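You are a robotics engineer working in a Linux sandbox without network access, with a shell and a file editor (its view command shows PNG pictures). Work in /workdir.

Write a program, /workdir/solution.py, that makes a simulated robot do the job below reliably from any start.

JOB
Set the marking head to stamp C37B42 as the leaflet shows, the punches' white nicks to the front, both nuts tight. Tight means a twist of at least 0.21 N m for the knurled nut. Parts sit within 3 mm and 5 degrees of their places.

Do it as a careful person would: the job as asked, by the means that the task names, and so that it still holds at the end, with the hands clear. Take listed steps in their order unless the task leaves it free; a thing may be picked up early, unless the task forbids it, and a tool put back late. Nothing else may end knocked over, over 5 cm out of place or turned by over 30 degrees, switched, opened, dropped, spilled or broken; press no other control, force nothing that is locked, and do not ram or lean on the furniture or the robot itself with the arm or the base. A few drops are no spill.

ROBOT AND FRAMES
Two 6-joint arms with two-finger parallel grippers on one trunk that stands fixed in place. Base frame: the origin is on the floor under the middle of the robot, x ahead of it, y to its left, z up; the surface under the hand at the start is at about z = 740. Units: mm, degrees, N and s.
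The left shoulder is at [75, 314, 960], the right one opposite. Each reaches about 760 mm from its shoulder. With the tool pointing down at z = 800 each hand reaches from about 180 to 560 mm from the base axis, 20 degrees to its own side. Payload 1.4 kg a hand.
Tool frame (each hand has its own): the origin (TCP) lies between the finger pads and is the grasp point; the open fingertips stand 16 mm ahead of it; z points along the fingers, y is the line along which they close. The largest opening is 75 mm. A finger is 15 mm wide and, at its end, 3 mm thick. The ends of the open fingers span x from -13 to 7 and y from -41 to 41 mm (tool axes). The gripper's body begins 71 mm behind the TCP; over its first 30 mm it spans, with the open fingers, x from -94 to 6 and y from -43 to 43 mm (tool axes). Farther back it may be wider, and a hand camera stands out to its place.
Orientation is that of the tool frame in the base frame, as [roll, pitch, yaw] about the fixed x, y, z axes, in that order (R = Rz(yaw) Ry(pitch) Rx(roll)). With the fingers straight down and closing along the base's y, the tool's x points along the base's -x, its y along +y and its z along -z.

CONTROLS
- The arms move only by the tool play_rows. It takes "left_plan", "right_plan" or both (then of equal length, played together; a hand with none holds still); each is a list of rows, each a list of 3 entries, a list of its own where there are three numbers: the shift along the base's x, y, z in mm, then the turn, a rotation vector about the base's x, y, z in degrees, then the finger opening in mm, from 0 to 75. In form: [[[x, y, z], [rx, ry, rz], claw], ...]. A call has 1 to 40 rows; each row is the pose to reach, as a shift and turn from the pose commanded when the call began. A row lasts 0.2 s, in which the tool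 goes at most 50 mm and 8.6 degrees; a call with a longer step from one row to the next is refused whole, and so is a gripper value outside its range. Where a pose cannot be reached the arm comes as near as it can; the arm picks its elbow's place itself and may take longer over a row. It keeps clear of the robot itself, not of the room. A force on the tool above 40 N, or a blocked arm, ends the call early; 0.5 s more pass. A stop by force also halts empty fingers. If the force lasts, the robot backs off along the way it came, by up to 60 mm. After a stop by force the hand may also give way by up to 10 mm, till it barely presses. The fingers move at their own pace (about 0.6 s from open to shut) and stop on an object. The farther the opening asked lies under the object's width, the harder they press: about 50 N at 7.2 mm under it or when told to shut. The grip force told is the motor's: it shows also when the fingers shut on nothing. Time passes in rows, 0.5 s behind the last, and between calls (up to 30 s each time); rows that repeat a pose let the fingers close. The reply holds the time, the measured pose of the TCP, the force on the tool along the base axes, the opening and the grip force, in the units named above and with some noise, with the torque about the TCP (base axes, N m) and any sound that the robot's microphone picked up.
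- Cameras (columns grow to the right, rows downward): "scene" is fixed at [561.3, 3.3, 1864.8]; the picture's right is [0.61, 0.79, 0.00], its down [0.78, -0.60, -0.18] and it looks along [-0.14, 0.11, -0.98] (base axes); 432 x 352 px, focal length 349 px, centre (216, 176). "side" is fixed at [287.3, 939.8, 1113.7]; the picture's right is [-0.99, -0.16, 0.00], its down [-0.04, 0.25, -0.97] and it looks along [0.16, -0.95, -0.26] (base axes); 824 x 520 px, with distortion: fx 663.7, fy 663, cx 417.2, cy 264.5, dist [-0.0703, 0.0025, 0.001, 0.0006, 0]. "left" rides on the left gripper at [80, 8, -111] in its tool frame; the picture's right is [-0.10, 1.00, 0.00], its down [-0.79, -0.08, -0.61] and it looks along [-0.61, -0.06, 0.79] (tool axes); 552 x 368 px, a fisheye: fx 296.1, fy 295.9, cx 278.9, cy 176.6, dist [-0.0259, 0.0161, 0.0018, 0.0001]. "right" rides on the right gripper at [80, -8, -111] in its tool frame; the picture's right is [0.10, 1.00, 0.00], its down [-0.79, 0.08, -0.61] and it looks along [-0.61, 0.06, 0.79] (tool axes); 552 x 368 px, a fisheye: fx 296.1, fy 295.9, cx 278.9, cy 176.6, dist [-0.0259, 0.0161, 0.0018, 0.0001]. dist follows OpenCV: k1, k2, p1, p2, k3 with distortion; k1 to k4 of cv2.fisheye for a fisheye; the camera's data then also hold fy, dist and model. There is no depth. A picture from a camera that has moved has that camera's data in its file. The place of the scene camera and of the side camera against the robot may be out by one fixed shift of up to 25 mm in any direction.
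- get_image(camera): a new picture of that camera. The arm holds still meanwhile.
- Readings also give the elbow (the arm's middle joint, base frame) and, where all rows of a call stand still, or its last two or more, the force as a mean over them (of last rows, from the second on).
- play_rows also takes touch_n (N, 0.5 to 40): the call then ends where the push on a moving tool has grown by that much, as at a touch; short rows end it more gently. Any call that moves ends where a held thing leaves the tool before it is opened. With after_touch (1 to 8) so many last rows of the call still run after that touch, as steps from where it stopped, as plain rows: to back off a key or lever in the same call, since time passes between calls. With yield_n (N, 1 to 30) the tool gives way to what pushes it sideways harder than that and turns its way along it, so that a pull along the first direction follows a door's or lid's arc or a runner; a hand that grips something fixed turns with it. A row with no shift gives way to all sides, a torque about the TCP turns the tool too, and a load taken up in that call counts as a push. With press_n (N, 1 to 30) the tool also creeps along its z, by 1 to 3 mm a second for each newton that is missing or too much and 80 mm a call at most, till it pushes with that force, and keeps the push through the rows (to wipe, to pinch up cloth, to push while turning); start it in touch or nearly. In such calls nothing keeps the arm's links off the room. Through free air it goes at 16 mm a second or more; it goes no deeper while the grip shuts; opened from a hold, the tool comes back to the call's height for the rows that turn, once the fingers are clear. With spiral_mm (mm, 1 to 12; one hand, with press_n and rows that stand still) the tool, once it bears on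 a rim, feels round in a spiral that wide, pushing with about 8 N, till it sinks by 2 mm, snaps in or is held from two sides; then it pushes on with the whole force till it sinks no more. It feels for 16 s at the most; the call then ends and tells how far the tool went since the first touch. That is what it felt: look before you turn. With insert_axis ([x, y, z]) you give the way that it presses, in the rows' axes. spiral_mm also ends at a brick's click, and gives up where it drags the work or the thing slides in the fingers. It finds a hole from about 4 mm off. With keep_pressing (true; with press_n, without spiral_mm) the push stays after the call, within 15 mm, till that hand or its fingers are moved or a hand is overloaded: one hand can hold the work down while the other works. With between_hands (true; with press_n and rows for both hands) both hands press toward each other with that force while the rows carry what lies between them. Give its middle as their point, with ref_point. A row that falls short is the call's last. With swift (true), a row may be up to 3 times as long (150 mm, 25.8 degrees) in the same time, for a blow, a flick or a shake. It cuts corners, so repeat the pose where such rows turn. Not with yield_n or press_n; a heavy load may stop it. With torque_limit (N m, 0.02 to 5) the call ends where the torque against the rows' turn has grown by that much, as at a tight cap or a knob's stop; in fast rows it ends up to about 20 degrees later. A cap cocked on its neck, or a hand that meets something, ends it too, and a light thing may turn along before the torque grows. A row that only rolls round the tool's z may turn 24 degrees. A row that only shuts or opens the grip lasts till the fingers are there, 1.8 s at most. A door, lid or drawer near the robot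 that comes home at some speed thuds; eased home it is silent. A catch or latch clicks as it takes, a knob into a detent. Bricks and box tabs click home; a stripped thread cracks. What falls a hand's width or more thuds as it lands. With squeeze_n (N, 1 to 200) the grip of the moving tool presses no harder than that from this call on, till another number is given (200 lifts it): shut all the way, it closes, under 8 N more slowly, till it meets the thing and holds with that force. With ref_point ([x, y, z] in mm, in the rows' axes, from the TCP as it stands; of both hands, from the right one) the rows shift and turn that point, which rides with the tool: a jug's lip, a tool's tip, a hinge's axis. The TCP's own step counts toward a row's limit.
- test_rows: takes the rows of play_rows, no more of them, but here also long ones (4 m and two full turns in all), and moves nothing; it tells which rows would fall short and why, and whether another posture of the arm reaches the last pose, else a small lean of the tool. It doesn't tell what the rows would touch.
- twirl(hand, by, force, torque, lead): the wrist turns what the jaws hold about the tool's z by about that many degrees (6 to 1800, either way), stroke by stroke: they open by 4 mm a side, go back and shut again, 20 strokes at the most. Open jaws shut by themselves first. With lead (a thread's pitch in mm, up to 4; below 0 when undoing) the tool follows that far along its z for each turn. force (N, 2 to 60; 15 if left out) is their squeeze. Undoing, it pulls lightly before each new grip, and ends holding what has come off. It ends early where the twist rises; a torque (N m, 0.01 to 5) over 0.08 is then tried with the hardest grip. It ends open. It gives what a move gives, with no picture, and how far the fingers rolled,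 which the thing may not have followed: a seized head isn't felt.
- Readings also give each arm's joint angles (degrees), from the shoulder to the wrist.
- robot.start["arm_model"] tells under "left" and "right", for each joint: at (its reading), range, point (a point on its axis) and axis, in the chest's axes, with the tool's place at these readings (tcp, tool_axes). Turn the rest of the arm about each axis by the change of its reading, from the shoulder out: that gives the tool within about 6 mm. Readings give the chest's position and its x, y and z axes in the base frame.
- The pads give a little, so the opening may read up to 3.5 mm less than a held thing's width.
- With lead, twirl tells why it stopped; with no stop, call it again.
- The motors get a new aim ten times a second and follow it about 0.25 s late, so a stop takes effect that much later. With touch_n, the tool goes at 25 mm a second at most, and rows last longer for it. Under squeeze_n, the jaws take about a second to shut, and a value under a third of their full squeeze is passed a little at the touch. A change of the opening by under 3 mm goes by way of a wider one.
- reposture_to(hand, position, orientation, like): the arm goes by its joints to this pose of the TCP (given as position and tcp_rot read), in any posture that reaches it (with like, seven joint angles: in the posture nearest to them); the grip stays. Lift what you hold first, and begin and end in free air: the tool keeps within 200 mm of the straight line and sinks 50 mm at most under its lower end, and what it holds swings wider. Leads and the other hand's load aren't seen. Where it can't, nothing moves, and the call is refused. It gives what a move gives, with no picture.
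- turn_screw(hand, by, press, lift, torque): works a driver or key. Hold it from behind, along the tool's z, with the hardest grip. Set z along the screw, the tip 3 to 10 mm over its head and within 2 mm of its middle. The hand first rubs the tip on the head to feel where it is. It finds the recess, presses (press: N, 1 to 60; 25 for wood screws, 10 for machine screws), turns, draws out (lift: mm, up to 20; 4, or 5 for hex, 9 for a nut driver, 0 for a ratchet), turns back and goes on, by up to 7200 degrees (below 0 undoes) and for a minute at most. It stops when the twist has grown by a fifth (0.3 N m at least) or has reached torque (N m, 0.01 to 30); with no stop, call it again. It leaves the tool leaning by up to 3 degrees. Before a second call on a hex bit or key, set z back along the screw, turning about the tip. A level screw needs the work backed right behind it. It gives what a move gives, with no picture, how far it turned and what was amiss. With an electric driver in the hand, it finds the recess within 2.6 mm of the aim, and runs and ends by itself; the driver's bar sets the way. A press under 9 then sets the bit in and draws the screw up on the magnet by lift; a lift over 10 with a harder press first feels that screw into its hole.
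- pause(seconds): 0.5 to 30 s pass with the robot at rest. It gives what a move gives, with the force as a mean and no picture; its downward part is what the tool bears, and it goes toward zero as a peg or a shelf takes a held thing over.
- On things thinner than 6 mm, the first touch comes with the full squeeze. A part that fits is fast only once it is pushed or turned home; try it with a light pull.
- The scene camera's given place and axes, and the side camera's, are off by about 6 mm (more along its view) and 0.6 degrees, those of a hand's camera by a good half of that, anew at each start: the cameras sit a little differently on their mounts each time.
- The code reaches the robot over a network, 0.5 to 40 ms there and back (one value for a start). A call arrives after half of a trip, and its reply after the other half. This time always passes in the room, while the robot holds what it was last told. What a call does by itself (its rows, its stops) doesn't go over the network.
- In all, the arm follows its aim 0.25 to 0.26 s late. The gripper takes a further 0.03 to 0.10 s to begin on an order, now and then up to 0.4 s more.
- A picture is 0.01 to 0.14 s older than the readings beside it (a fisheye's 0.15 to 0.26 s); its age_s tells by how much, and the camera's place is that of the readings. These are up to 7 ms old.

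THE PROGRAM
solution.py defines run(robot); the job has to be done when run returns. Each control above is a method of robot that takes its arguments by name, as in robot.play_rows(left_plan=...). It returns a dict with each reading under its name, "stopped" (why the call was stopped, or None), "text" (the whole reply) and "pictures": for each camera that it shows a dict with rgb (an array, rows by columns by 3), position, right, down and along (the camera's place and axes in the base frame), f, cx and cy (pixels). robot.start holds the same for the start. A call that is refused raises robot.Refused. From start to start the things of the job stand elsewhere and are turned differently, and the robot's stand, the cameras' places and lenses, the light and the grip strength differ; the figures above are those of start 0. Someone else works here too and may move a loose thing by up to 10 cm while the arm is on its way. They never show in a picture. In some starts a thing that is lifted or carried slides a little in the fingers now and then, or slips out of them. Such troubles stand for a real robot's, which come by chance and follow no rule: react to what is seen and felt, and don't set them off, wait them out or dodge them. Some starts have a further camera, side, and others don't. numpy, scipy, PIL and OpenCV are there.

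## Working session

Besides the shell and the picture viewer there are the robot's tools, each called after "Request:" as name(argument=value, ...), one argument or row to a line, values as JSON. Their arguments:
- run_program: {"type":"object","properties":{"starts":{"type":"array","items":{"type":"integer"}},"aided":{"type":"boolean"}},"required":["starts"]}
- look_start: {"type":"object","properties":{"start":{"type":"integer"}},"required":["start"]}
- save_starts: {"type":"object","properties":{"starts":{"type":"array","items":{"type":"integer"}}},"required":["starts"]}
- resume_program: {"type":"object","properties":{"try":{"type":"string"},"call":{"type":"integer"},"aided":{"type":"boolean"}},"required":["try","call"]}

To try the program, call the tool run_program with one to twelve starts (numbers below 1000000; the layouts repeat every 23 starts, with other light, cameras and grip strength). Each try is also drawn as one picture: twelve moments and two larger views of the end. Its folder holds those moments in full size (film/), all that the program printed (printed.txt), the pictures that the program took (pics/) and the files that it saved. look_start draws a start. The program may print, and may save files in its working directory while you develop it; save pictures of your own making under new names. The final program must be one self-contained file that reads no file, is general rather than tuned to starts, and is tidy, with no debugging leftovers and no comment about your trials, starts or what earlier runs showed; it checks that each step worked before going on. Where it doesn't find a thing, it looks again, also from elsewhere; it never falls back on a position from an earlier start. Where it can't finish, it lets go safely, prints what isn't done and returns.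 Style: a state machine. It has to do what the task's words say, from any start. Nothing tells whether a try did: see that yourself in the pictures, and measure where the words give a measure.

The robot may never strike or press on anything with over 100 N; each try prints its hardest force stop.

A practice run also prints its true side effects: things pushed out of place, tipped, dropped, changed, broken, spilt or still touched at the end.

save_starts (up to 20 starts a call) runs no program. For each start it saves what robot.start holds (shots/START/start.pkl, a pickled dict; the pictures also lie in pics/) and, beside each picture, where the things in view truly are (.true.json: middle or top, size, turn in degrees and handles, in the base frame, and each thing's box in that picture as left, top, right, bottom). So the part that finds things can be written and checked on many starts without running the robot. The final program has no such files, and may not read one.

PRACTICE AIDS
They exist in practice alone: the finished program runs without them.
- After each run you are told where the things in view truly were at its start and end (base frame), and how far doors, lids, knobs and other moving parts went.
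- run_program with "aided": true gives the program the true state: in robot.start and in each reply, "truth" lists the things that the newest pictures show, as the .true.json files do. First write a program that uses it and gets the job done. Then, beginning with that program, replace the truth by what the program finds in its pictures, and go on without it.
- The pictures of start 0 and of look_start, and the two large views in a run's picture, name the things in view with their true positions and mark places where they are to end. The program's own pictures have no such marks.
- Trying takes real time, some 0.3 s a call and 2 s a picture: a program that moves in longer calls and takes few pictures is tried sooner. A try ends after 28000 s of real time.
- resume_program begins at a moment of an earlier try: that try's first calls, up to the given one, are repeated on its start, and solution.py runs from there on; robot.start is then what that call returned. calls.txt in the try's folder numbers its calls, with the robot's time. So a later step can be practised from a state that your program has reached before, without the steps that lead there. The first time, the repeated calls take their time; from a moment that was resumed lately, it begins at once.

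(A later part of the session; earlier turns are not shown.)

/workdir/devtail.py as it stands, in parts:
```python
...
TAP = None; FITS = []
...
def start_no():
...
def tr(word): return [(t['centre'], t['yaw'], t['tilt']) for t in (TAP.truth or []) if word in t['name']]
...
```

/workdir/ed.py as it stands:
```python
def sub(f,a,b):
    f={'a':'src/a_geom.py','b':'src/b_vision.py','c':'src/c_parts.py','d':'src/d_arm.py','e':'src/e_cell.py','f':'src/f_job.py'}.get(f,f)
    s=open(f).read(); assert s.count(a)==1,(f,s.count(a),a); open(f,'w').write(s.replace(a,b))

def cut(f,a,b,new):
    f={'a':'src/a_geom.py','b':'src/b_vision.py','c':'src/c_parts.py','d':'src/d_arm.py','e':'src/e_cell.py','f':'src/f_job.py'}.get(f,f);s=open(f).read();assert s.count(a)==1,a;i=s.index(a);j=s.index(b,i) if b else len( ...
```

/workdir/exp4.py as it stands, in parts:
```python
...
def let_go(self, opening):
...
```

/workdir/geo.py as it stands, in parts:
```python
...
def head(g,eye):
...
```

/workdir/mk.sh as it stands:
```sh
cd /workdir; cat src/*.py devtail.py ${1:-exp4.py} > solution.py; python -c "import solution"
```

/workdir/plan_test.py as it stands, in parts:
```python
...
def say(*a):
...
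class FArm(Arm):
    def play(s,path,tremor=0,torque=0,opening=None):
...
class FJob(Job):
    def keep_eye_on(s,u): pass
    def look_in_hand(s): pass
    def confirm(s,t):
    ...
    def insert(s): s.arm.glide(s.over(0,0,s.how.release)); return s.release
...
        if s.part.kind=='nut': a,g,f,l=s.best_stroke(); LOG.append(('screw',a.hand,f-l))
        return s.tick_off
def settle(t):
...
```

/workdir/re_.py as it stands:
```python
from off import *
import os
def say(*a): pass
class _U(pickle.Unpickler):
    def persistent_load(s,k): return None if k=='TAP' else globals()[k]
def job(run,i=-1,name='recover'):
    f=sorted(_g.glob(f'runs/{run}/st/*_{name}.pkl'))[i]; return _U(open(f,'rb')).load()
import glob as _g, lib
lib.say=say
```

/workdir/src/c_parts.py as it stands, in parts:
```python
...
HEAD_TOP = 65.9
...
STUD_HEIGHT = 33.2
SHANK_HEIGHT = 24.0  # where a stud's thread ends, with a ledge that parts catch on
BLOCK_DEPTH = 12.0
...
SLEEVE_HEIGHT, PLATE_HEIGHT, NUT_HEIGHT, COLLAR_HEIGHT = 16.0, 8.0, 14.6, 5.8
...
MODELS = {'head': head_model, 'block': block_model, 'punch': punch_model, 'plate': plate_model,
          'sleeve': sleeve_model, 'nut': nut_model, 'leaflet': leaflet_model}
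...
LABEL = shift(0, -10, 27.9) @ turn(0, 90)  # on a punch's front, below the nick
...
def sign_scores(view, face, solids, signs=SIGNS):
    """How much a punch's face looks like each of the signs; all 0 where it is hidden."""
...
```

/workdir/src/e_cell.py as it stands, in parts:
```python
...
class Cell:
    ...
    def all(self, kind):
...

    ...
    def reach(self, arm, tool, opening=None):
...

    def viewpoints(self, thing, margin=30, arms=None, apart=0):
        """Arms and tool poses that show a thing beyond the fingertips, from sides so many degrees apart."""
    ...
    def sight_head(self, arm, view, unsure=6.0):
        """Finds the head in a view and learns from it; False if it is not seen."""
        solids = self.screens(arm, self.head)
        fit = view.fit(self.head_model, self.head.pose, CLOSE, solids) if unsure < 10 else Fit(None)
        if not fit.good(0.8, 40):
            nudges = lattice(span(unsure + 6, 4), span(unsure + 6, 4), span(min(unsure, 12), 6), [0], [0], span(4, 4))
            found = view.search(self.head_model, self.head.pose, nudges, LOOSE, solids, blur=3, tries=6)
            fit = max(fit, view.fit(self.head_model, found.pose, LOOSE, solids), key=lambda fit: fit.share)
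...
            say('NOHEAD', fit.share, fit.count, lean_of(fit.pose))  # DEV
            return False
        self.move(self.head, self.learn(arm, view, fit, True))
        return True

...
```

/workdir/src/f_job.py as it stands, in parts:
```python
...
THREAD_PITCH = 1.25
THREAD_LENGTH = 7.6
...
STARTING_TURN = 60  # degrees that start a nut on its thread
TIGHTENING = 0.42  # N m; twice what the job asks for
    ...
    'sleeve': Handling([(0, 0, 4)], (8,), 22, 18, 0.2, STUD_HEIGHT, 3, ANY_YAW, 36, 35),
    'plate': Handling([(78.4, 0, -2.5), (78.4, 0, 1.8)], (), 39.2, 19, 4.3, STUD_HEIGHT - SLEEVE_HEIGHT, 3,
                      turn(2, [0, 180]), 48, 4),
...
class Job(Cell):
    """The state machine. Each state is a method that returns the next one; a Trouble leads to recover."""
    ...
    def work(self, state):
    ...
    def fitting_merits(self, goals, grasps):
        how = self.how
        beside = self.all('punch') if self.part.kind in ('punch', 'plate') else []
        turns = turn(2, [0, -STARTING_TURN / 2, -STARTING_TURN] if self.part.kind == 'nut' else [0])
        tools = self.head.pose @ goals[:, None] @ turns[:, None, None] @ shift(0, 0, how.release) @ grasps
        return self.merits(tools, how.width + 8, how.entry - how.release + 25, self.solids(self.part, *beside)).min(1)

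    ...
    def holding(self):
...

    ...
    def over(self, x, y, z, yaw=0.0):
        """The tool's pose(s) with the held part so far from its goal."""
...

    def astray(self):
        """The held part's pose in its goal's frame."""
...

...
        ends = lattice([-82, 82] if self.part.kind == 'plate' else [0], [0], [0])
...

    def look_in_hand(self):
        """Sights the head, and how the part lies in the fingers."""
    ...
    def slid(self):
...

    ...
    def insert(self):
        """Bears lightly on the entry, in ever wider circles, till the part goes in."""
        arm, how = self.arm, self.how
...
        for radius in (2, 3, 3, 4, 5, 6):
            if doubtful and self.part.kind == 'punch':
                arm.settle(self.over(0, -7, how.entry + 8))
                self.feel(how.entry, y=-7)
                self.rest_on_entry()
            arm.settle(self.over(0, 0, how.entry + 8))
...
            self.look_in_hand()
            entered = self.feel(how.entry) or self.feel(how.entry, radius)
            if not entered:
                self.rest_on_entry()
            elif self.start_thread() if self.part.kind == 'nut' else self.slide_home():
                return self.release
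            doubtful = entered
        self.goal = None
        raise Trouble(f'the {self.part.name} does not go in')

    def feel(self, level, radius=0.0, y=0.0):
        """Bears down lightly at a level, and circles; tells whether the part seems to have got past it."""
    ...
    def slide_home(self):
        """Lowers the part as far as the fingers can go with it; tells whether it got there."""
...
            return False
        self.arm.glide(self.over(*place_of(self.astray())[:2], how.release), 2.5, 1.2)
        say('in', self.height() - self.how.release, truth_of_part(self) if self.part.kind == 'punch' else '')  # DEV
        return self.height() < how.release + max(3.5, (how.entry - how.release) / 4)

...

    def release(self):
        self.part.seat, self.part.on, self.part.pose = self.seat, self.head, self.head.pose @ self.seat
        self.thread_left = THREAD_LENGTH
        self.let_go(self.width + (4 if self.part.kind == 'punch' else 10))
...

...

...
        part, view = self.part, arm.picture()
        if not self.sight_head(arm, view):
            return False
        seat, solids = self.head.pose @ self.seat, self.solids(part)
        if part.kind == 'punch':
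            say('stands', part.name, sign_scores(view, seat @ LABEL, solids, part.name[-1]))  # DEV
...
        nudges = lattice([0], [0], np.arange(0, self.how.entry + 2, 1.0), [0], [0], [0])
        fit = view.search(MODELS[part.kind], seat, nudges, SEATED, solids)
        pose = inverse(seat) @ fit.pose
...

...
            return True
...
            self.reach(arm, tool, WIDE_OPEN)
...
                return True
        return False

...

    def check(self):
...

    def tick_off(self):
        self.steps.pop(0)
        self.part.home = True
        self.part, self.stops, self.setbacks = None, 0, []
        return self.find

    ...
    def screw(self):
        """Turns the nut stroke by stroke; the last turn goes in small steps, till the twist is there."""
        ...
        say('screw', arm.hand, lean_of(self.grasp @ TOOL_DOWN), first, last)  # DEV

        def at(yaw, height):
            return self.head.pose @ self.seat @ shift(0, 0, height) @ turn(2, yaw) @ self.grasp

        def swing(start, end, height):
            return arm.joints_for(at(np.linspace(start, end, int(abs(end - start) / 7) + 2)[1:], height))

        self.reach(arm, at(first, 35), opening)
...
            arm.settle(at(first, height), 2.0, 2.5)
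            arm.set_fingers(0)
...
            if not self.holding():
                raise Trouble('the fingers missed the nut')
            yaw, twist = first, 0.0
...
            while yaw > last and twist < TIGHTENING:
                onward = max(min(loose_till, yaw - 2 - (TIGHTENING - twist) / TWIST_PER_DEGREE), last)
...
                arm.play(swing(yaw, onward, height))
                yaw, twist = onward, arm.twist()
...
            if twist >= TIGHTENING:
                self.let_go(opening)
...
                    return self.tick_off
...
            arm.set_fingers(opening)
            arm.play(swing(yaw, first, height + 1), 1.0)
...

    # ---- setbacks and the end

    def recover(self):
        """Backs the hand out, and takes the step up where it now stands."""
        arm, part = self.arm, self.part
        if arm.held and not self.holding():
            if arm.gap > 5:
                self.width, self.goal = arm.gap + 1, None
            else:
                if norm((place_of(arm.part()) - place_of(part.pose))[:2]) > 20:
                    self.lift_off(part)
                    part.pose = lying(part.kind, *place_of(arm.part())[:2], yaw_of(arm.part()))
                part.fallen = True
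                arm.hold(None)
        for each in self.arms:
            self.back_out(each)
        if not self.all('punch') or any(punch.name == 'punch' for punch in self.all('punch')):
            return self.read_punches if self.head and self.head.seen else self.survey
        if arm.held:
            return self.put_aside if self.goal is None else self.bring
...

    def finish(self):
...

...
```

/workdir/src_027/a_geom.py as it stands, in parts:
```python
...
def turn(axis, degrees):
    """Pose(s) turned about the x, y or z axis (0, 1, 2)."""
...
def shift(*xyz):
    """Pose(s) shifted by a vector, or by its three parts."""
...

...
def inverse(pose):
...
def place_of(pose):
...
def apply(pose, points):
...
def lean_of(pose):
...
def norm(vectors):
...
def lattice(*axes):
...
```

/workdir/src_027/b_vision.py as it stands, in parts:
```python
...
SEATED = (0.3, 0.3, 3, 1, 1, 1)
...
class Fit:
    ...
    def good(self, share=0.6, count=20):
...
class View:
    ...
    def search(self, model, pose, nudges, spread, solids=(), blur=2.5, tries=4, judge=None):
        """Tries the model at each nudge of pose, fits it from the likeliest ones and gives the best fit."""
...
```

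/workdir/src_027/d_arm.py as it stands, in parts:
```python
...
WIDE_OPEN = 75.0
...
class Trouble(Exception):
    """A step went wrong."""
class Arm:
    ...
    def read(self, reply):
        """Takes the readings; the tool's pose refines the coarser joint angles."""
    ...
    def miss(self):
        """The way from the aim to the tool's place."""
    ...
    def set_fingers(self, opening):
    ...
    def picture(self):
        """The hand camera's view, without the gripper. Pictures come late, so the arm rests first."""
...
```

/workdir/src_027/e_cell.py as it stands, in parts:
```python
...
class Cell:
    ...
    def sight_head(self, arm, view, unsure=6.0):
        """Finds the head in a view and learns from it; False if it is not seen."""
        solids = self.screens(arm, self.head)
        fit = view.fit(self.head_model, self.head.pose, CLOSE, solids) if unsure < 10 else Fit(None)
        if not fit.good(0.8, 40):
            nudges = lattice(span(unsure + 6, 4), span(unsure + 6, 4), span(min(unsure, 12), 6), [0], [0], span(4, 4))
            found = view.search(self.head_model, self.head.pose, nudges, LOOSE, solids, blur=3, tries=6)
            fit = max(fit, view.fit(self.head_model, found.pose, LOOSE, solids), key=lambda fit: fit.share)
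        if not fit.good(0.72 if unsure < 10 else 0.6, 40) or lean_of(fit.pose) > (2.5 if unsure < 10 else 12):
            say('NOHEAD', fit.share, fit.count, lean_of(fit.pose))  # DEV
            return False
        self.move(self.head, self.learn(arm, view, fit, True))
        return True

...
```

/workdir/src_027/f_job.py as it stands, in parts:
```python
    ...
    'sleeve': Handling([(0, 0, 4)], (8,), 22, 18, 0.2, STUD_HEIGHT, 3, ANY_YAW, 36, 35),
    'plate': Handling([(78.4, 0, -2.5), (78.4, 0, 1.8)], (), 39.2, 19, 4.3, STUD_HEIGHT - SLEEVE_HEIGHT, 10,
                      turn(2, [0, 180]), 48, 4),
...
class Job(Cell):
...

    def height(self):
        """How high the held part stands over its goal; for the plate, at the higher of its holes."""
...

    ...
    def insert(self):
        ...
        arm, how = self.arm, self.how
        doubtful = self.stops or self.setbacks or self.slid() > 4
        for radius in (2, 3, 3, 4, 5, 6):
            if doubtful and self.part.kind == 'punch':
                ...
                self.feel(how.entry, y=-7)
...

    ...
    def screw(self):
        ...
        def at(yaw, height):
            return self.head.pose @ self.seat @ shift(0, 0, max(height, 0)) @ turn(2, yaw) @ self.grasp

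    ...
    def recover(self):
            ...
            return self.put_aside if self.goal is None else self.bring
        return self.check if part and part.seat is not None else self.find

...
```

```bash
cd /workdir && grep -h "stands plate\|stands sleeve" runs/02[167]_*/dev.txt | awk '{print $4,$7}' | sort -k1,1 -k2,2n | awk '{a[$1]=a[$1]" "$2} END{for(k in a) print k,a[k]}' | cut -c1-600; python - <<'E'
from ed import *
sub('f',"STUD_HEIGHT - SLEEVE_HEIGHT, 10,","STUD_HEIGHT - SLEEVE_HEIGHT, 3,")
sub('f','''        how = self.how
        if self.part.kind == 'sleeve' and not any(self.feel(SHANK_HEIGHT - 1, radius) for radius in (0, 1.5, 2.5, 3.5)):
            return False
''','''        how, ledge = self.how, HEAD_TOP + SHANK_HEIGHT - self.seat[2, 3]
        if self.part.kind != 'punch' and not any(self.feel(ledge - 1, radius) for radius in (0, 1.5, 2.5, 3.5)):
            return False
''')
sub('c',"# where a stud's thread ends","# where a stud's thread ends, with a ledge that parts catch on")
sub('f','''            arm.settle(self.over(0, 0, how.entry + 8))
            self.look_in_hand()
''','''            arm.settle(self.over(0, 0, how.entry + 8))
            if entered and self.part.kind == 'nut' and arm.miss()[2] < -6:
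                return self.release  # the thread has taken after all
            self.look_in_hand()
''')
sub('f',"        doubtful = self.stops or self.setbacks or self.slid() > 4\n","        entered, doubtful = False, self.stops or self.setbacks or self.slid() > 4\n")
cut('f','''    def release(self):''','''    def tick_off''','''    def release(self):
        self.part.seat, self.part.on, self.part.pose = self.seat, self.head, self.head.pose @ self.seat
        self.thread_left = THREAD_LENGTH
        self.let_go(self.width + (4 if self.part.kind == 'punch' else 10))
        return self.fasten

    def fasten(self):
        return self.screw if self.part.kind == 'nut' else self.check

    def is_seated(self, arm):
        """Whether a new picture shows the fitted part down on its seat; a punch, with its label to the front."""
        part, view = self.part, arm.picture()
        if not self.sight_head(arm, view):
            return False
        seat, solids = self.head.pose @ self.seat, self.solids(part)
        if part.kind == 'punch':
            say('stands', part.name, sign_scores(view, seat @ LABEL, solids, part.name[-1]))  # DEV
            return sign_scores(view, seat @ LABEL, solids, part.name[-1])[0] > 0.7
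        nudges = lattice([0], [0], np.arange(0, self.how.entry + 2, 1.0), [0], [0], [0])
        fit = view.search(MODELS[part.kind], seat, nudges, SEATED, solids)
        pose = inverse(seat) @ fit.pose
        say('stands', part.name, fit.share, fit.count, self.height(pose), norm(pose[:2, 3]))  # DEV
        return fit.good(0.55, 25) and norm(pose[:2, 3]) < 3 and self.height(pose) < 4

    def seen_seated(self):
        """Looks whether the part is seated, if need be from other sides."""
        if self.is_seated(self.arm):
            return True
        for arm, tool in itertools.islice(self.viewpoints(self.part), 3):
            self.reach(arm, tool, WIDE_OPEN)
            if self.is_seated(arm):
                return True
        return False

    def unseat(self, reason):
        self.part.seat, self.part.fallen = None, True
        raise Trouble(reason)

    def check(self):
        if not self.seen_seated():
            self.unseat(f'the {self.part.name} is not in its place')
        return self.tick_off

''')
cut('f','''    def height(self):''','''    def look_in_hand''','''    def height(self, pose=None):
        """How high the part stands over its goal, as held or at a pose; for the plate, at the higher of its holes."""
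        ends = lattice([-82, 82] if self.part.kind == 'plate' else [0], [0], [0])
        return apply(self.astray() if pose is None else pose, ends)[:, 2].max()

''')
cut('f','''        self.reach(arm, at(first, 35), opening)''','''    # ---- setbacks and the end''','''        self.reach(arm, at(first, 35), opening)
        while self.thread_left > -THREAD_LENGTH:
            height = max(self.thread_left, 0)
            self.sight_head(arm, arm.picture())
            arm.settle(at(first, height), 2.0, 2.5)
            arm.set_fingers(0)
            if arm.gap < 20:
                self.unseat('the nut is not on its stud')
            if not self.holding():
                raise Trouble('the fingers missed the nut')
            yaw, twist = first, 0.0
            loose_till = first if self.setbacks else first - (height - LAST_THREAD) / THREAD_PITCH * 360
            while yaw > last and twist < TIGHTENING:
                onward = max(min(loose_till, yaw - 2 - (TIGHTENING - twist) / TWIST_PER_DEGREE), last)
                self.thread_left -= (yaw - onward) / 360 * THREAD_PITCH
                arm.play(swing(yaw, onward, height))
                yaw, twist = onward, arm.twist()
                if twist > .1: say('twist', yaw, twist, TAP.last[arm.hand + '_wrist_torque'][2], arm.gap, self.thread_left, [t[1] for t in tr('nut')])  # DEV
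            if twist >= TIGHTENING:
                self.let_go(opening)
                if abs(self.thread_left) < THREAD_PITCH or self.seen_seated():
                    return self.tick_off
                raise Trouble('the nut binds before it is down')
            arm.set_fingers(opening)
            arm.play(swing(yaw, first, height + 1), 1.0)
        self.unseat('the nut does not come tight')

''')
sub('f',"shift(0, 0, max(height, 0)) @ turn(2, yaw)","shift(0, 0, height) @ turn(2, yaw)")
sub('f',"STARTING_TURN = 60","LAST_THREAD = 1.5  # the stretch in which the twist is felt after each small step\nSTARTING_TURN = 60")
sub('f',"return self.check if part and part.seat is not None else self.find","return self.fasten if part and part.seat is not None else self.find")
sub('e','''        if not fit.good(0.72 if unsure < 10 else 0.6, 40) or lean_of(fit.pose) > (2.5 if unsure < 10 else 12):''','''        shown = fit.good(0.72 if unsure < 10 else 0.6, 40) or fit.good(0.66, 140)
        if not shown or lean_of(fit.pose) > (2.5 if unsure < 10 else 12):''')
sub('plan_test.py',"    def check(s):","    def fasten(s):")
E
cat > exp8.py <<'E'
# full job, then try each nut again to see whether it has stayed tight
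exec(open('/workdir/exp4.py').read())
def dev(robot):
    global JOB, TWIST_PER_DEGREE
    JOB = j = Job(robot)
    JOB.work(JOB.survey)
    if not j.steps and start_no() % 3 == 0:
        TWIST_PER_DEGREE = 0.3
        for nut in j.all('nut'):
            say('RETRY', place_of(nut.seat), [t[1] for t in tr('nut')])
            j.part, j.seat, j.thread_left = nut, nut.seat, 0.0
            j.screw()
        j.finish()
E
(timeout 280 python plan_test.py 0 12 > /tmp/f1.txt 2>&1 &  timeout 280 python plan_test.py 12 23 > /tmp/f2.txt 2>&1; wait); cut -c1-200 /tmp/f1.txt /tmp/f2.txt
```

```text
plate  -0.69 -0.63 -0.45 -0.28 -0.26 -0.21 -0.15 -0.15 -0.12 -0.04 -0.02 -0 0.01 0.01 0.06 0.07 0.09 0.11 0.11 0.16 0.18 0.18 0.22 0.25 0.29 0.3 0.4 0.46 0.49 0.67 7.0 7.2 7.4 7.4 7.5 7.5 7.7 7.8 7.8 7.9 8.1 8.3 8.3 9.2
sleeve  -0.44 -0.43 -0.34 -0.31 -0.3 -0.29 -0.23 -0.19 -0.12 -0.12 -0.12 -0.1 -0.09 -0.08 -0.07 -0.06 -0.06 -0.04 -0.04 -0.02 0.01 0.02 0.03 0.04 0.05 0.05 0.05 0.06 0.06 0.07 0.09 0.12 0.13 0.14 0.15 0.19 0.19 0.19 0.2 0.2 0.2 0.2 0.22 0.22 0.23 0.29 0.33 0.35 0.36 0.4 0.42 0.45 0.49 0.49 0.52 0.52 0.6 0.63 0.73 0.78 0.98
```

```bash
cd /workdir && (timeout 500 python -u plan_test.py 0 12 > /tmp/f1.txt 2>&1 &  timeout 500 python -u plan_test.py 12 23 > /tmp/f2.txt 2>&1; wait); cut -c1-200 /tmp/f1.txt /tmp/f2.txt; ps aux --sort=-%cpu | head -4 | cut -c1-160
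```

```text
0  C:l18 3:l18 7:l15 B:l15 4:l15 2:l15 sl:r36! sl:l~48>(360,-0,t0) sl:l15 pl:r30 nu:r30[l125] nu:l30![l220]  29
1  C:l36 3:l33 7:l27 B:l24 4:l24 2:l21 sl:r18 sl:r36 pl:r18 nu:r18[r150] nu:r~9>(360,0,t0) nu:l18[l150]  28
2  C:l18 3:l18 7:l15 B:l15 4:l15 2:l15 sl:l24 sl:l15 pl:r30 nu:r30[l125] nu:l30![l220]  16
3  C:l36 3:l33 7:l27 B:l24 4:l21 2:l18 sl:r~48>(360,-30,t0) sl:r18 sl:l18 pl:r30 nu:r18[r150] nu:l30[l150]  32
4  C:l36 3:l33 7:l27 B:l24 4:l21 2:l18 sl:l~48>(360,-0,t0) sl:r18 sl:l27 pl:r24 nu:r18[r150] nu:r~9>(360,0,t0) nu:l18[l150]  49
5  C:r48 3:l54 7:l51 B:l45 4:l39 2:l36 sl:r36 sl:l30 pl:r30 nu:r15[r220] nu:r24[r125]  13
6  C:l48 3:l42 7:l39 B:l33 4:l30 2:l27 sl:r15 sl:r~27>(360,0,t0) sl:l21 pl:r39 nu:r15[r220] nu:r30[l130]  31
7  C:l27 3:l24 7:l21 B:l18 4:l18 2:l15 sl:r21 sl:l36! pl:r24 nu:r24[r130] nu:r~9>(360,0,t0) nu:l15[l220]  33
8  C:l36 3:l33 7:l27 B:l24 4:l21 2:l18 sl:r18 sl:l27 pl:r30 nu:r24[r150] nu:r~9>(360,0,t0) nu:l18[l150]  33
9  C:l27 3:l24 7:l21 B:l18 4:l15 2:l15 sl:r~48>(360,20,t0) sl:r21 sl:r36! pl:r24 nu:r24[r130] nu:l15[l220]  25
10  C:r42 3:l54 7:l51 B:r45 4:l39 2:l36 sl:r15 sl:r24 pl:r18 nu:r15[r220] nu:r24[r125]  13
11  C:l36 3:l33 7:l27 B:l24 4:l21 2:l18 sl:r36! sl:l18 pl:r24 nu:r18[r150] nu:r~9>(360,0,t0) nu:l18[l150]  28
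12  C:l36 3:l33 7:l27 B:l24 4:l21 2:l18 sl:r18 sl:l33 pl:r24 nu:r18[r150] nu:r~9>(360,0,t0) nu:l18[l150]  33
13  C:r39 3:l42 7:l39 B:l33 4:l30 2:l27 sl:r15 sl:l36 pl:r27 nu:r27[r220] nu:r30[l130]  13
14  C:l36 3:l33 7:l27 B:l24 4:l21 2:l18 sl:r18 sl:l18 pl:r18 nu:r18[r150] nu:r~9>(360,0,t0) nu:l18[l150]  30
15  C:l36 3:l33 7:l27 B:l24 4:l21 2:l18 sl:r18 sl:l18 pl:r21 nu:r24[r150] nu:r~12>(360,0,t0) nu:l18[l150]  34
16  C:l36 3:l33 7:l27 B:l24 4:l21 2:l18 sl:l36 sl:l18 pl:r18 nu:r18[r150] nu:r~9>(360,0,t0) nu:l18[l150]  36
17  C:l36 3:l33 7:l27 B:l24 4:l21 2:l18 sl:r18 sl:r~42>(360,0,t0) sl:l18 pl:r21 nu:r18[r150] nu:r~9>(360,0,t0) nu:l18[l150]  47
18  C:l18 3:l21 7:l30 B:l15 4:l15 2:l30 sl:r27 sl:l15 pl:r36 nu:r30[l125] nu:l30[l220]  16
19  C:l45 3:l42 7:l39 B:l36 4:l33 2:l30 sl:r24 sl:r~45>(360,0,t0) sl:l24 pl:r42 nu:r30[r115] nu:r~9>(360,0,t0) nu:l30[l115]  42
20  C:l36 3:l33 7:l27 B:l24 4:l21 2:l18 sl:r18 sl:l18 pl:r15 nu:r18[r150] nu:r~9>(360,0,t0) nu:l18[l150]  31
21  C:l36 3:l33 7:l27 B:l24 4:l21 2:l18 sl:r18 sl:l~48>(360,-0,t0) sl:l18 pl:r33 nu:r18[r150] nu:r~9>(360,0,t0) nu:l18[l150]  40
22  C:r36 3:r51 7:r45 B:r39 4:r48 2:l45 sl:r18 sl:r36 pl:r45 nu:r21[r140] nu:r30[r100]  10
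USER       PID %CPU %MEM    VSZ   RSS TTY      STAT START   TIME COMMAND
root      7147  0.4  0.0      0     0 ?        I    21:06   0:19 [kdamond.0]
root         1  0.4  0.3  66112 13808 ?        S<Ll 13:13   2:17 /process_api --firecracker-init --addr 0.0.0.0:2024 --max-ws-buffer-size 32768 --block-local-co
```

```bash
cd /workdir && python - <<'E'
from ed import *
sub('f','''        return fit.good(0.55, 25) and norm(pose[:2, 3]) < 3 and self.height(pose) < 4
''','''        on_stud, down = fit.good(0.55, 25) and norm(pose[:2, 3]) < 3, self.height(pose) < 4
        if on_stud:
            part.pose = seat if down else fit.pose
        return on_stud and down
''')
E
sh mk.sh exp8.py && cp -r src src_028; rm -rf runs/02[1-5]_*/film runs/02[1-6]_*/pics
```

```text
(no output)
```

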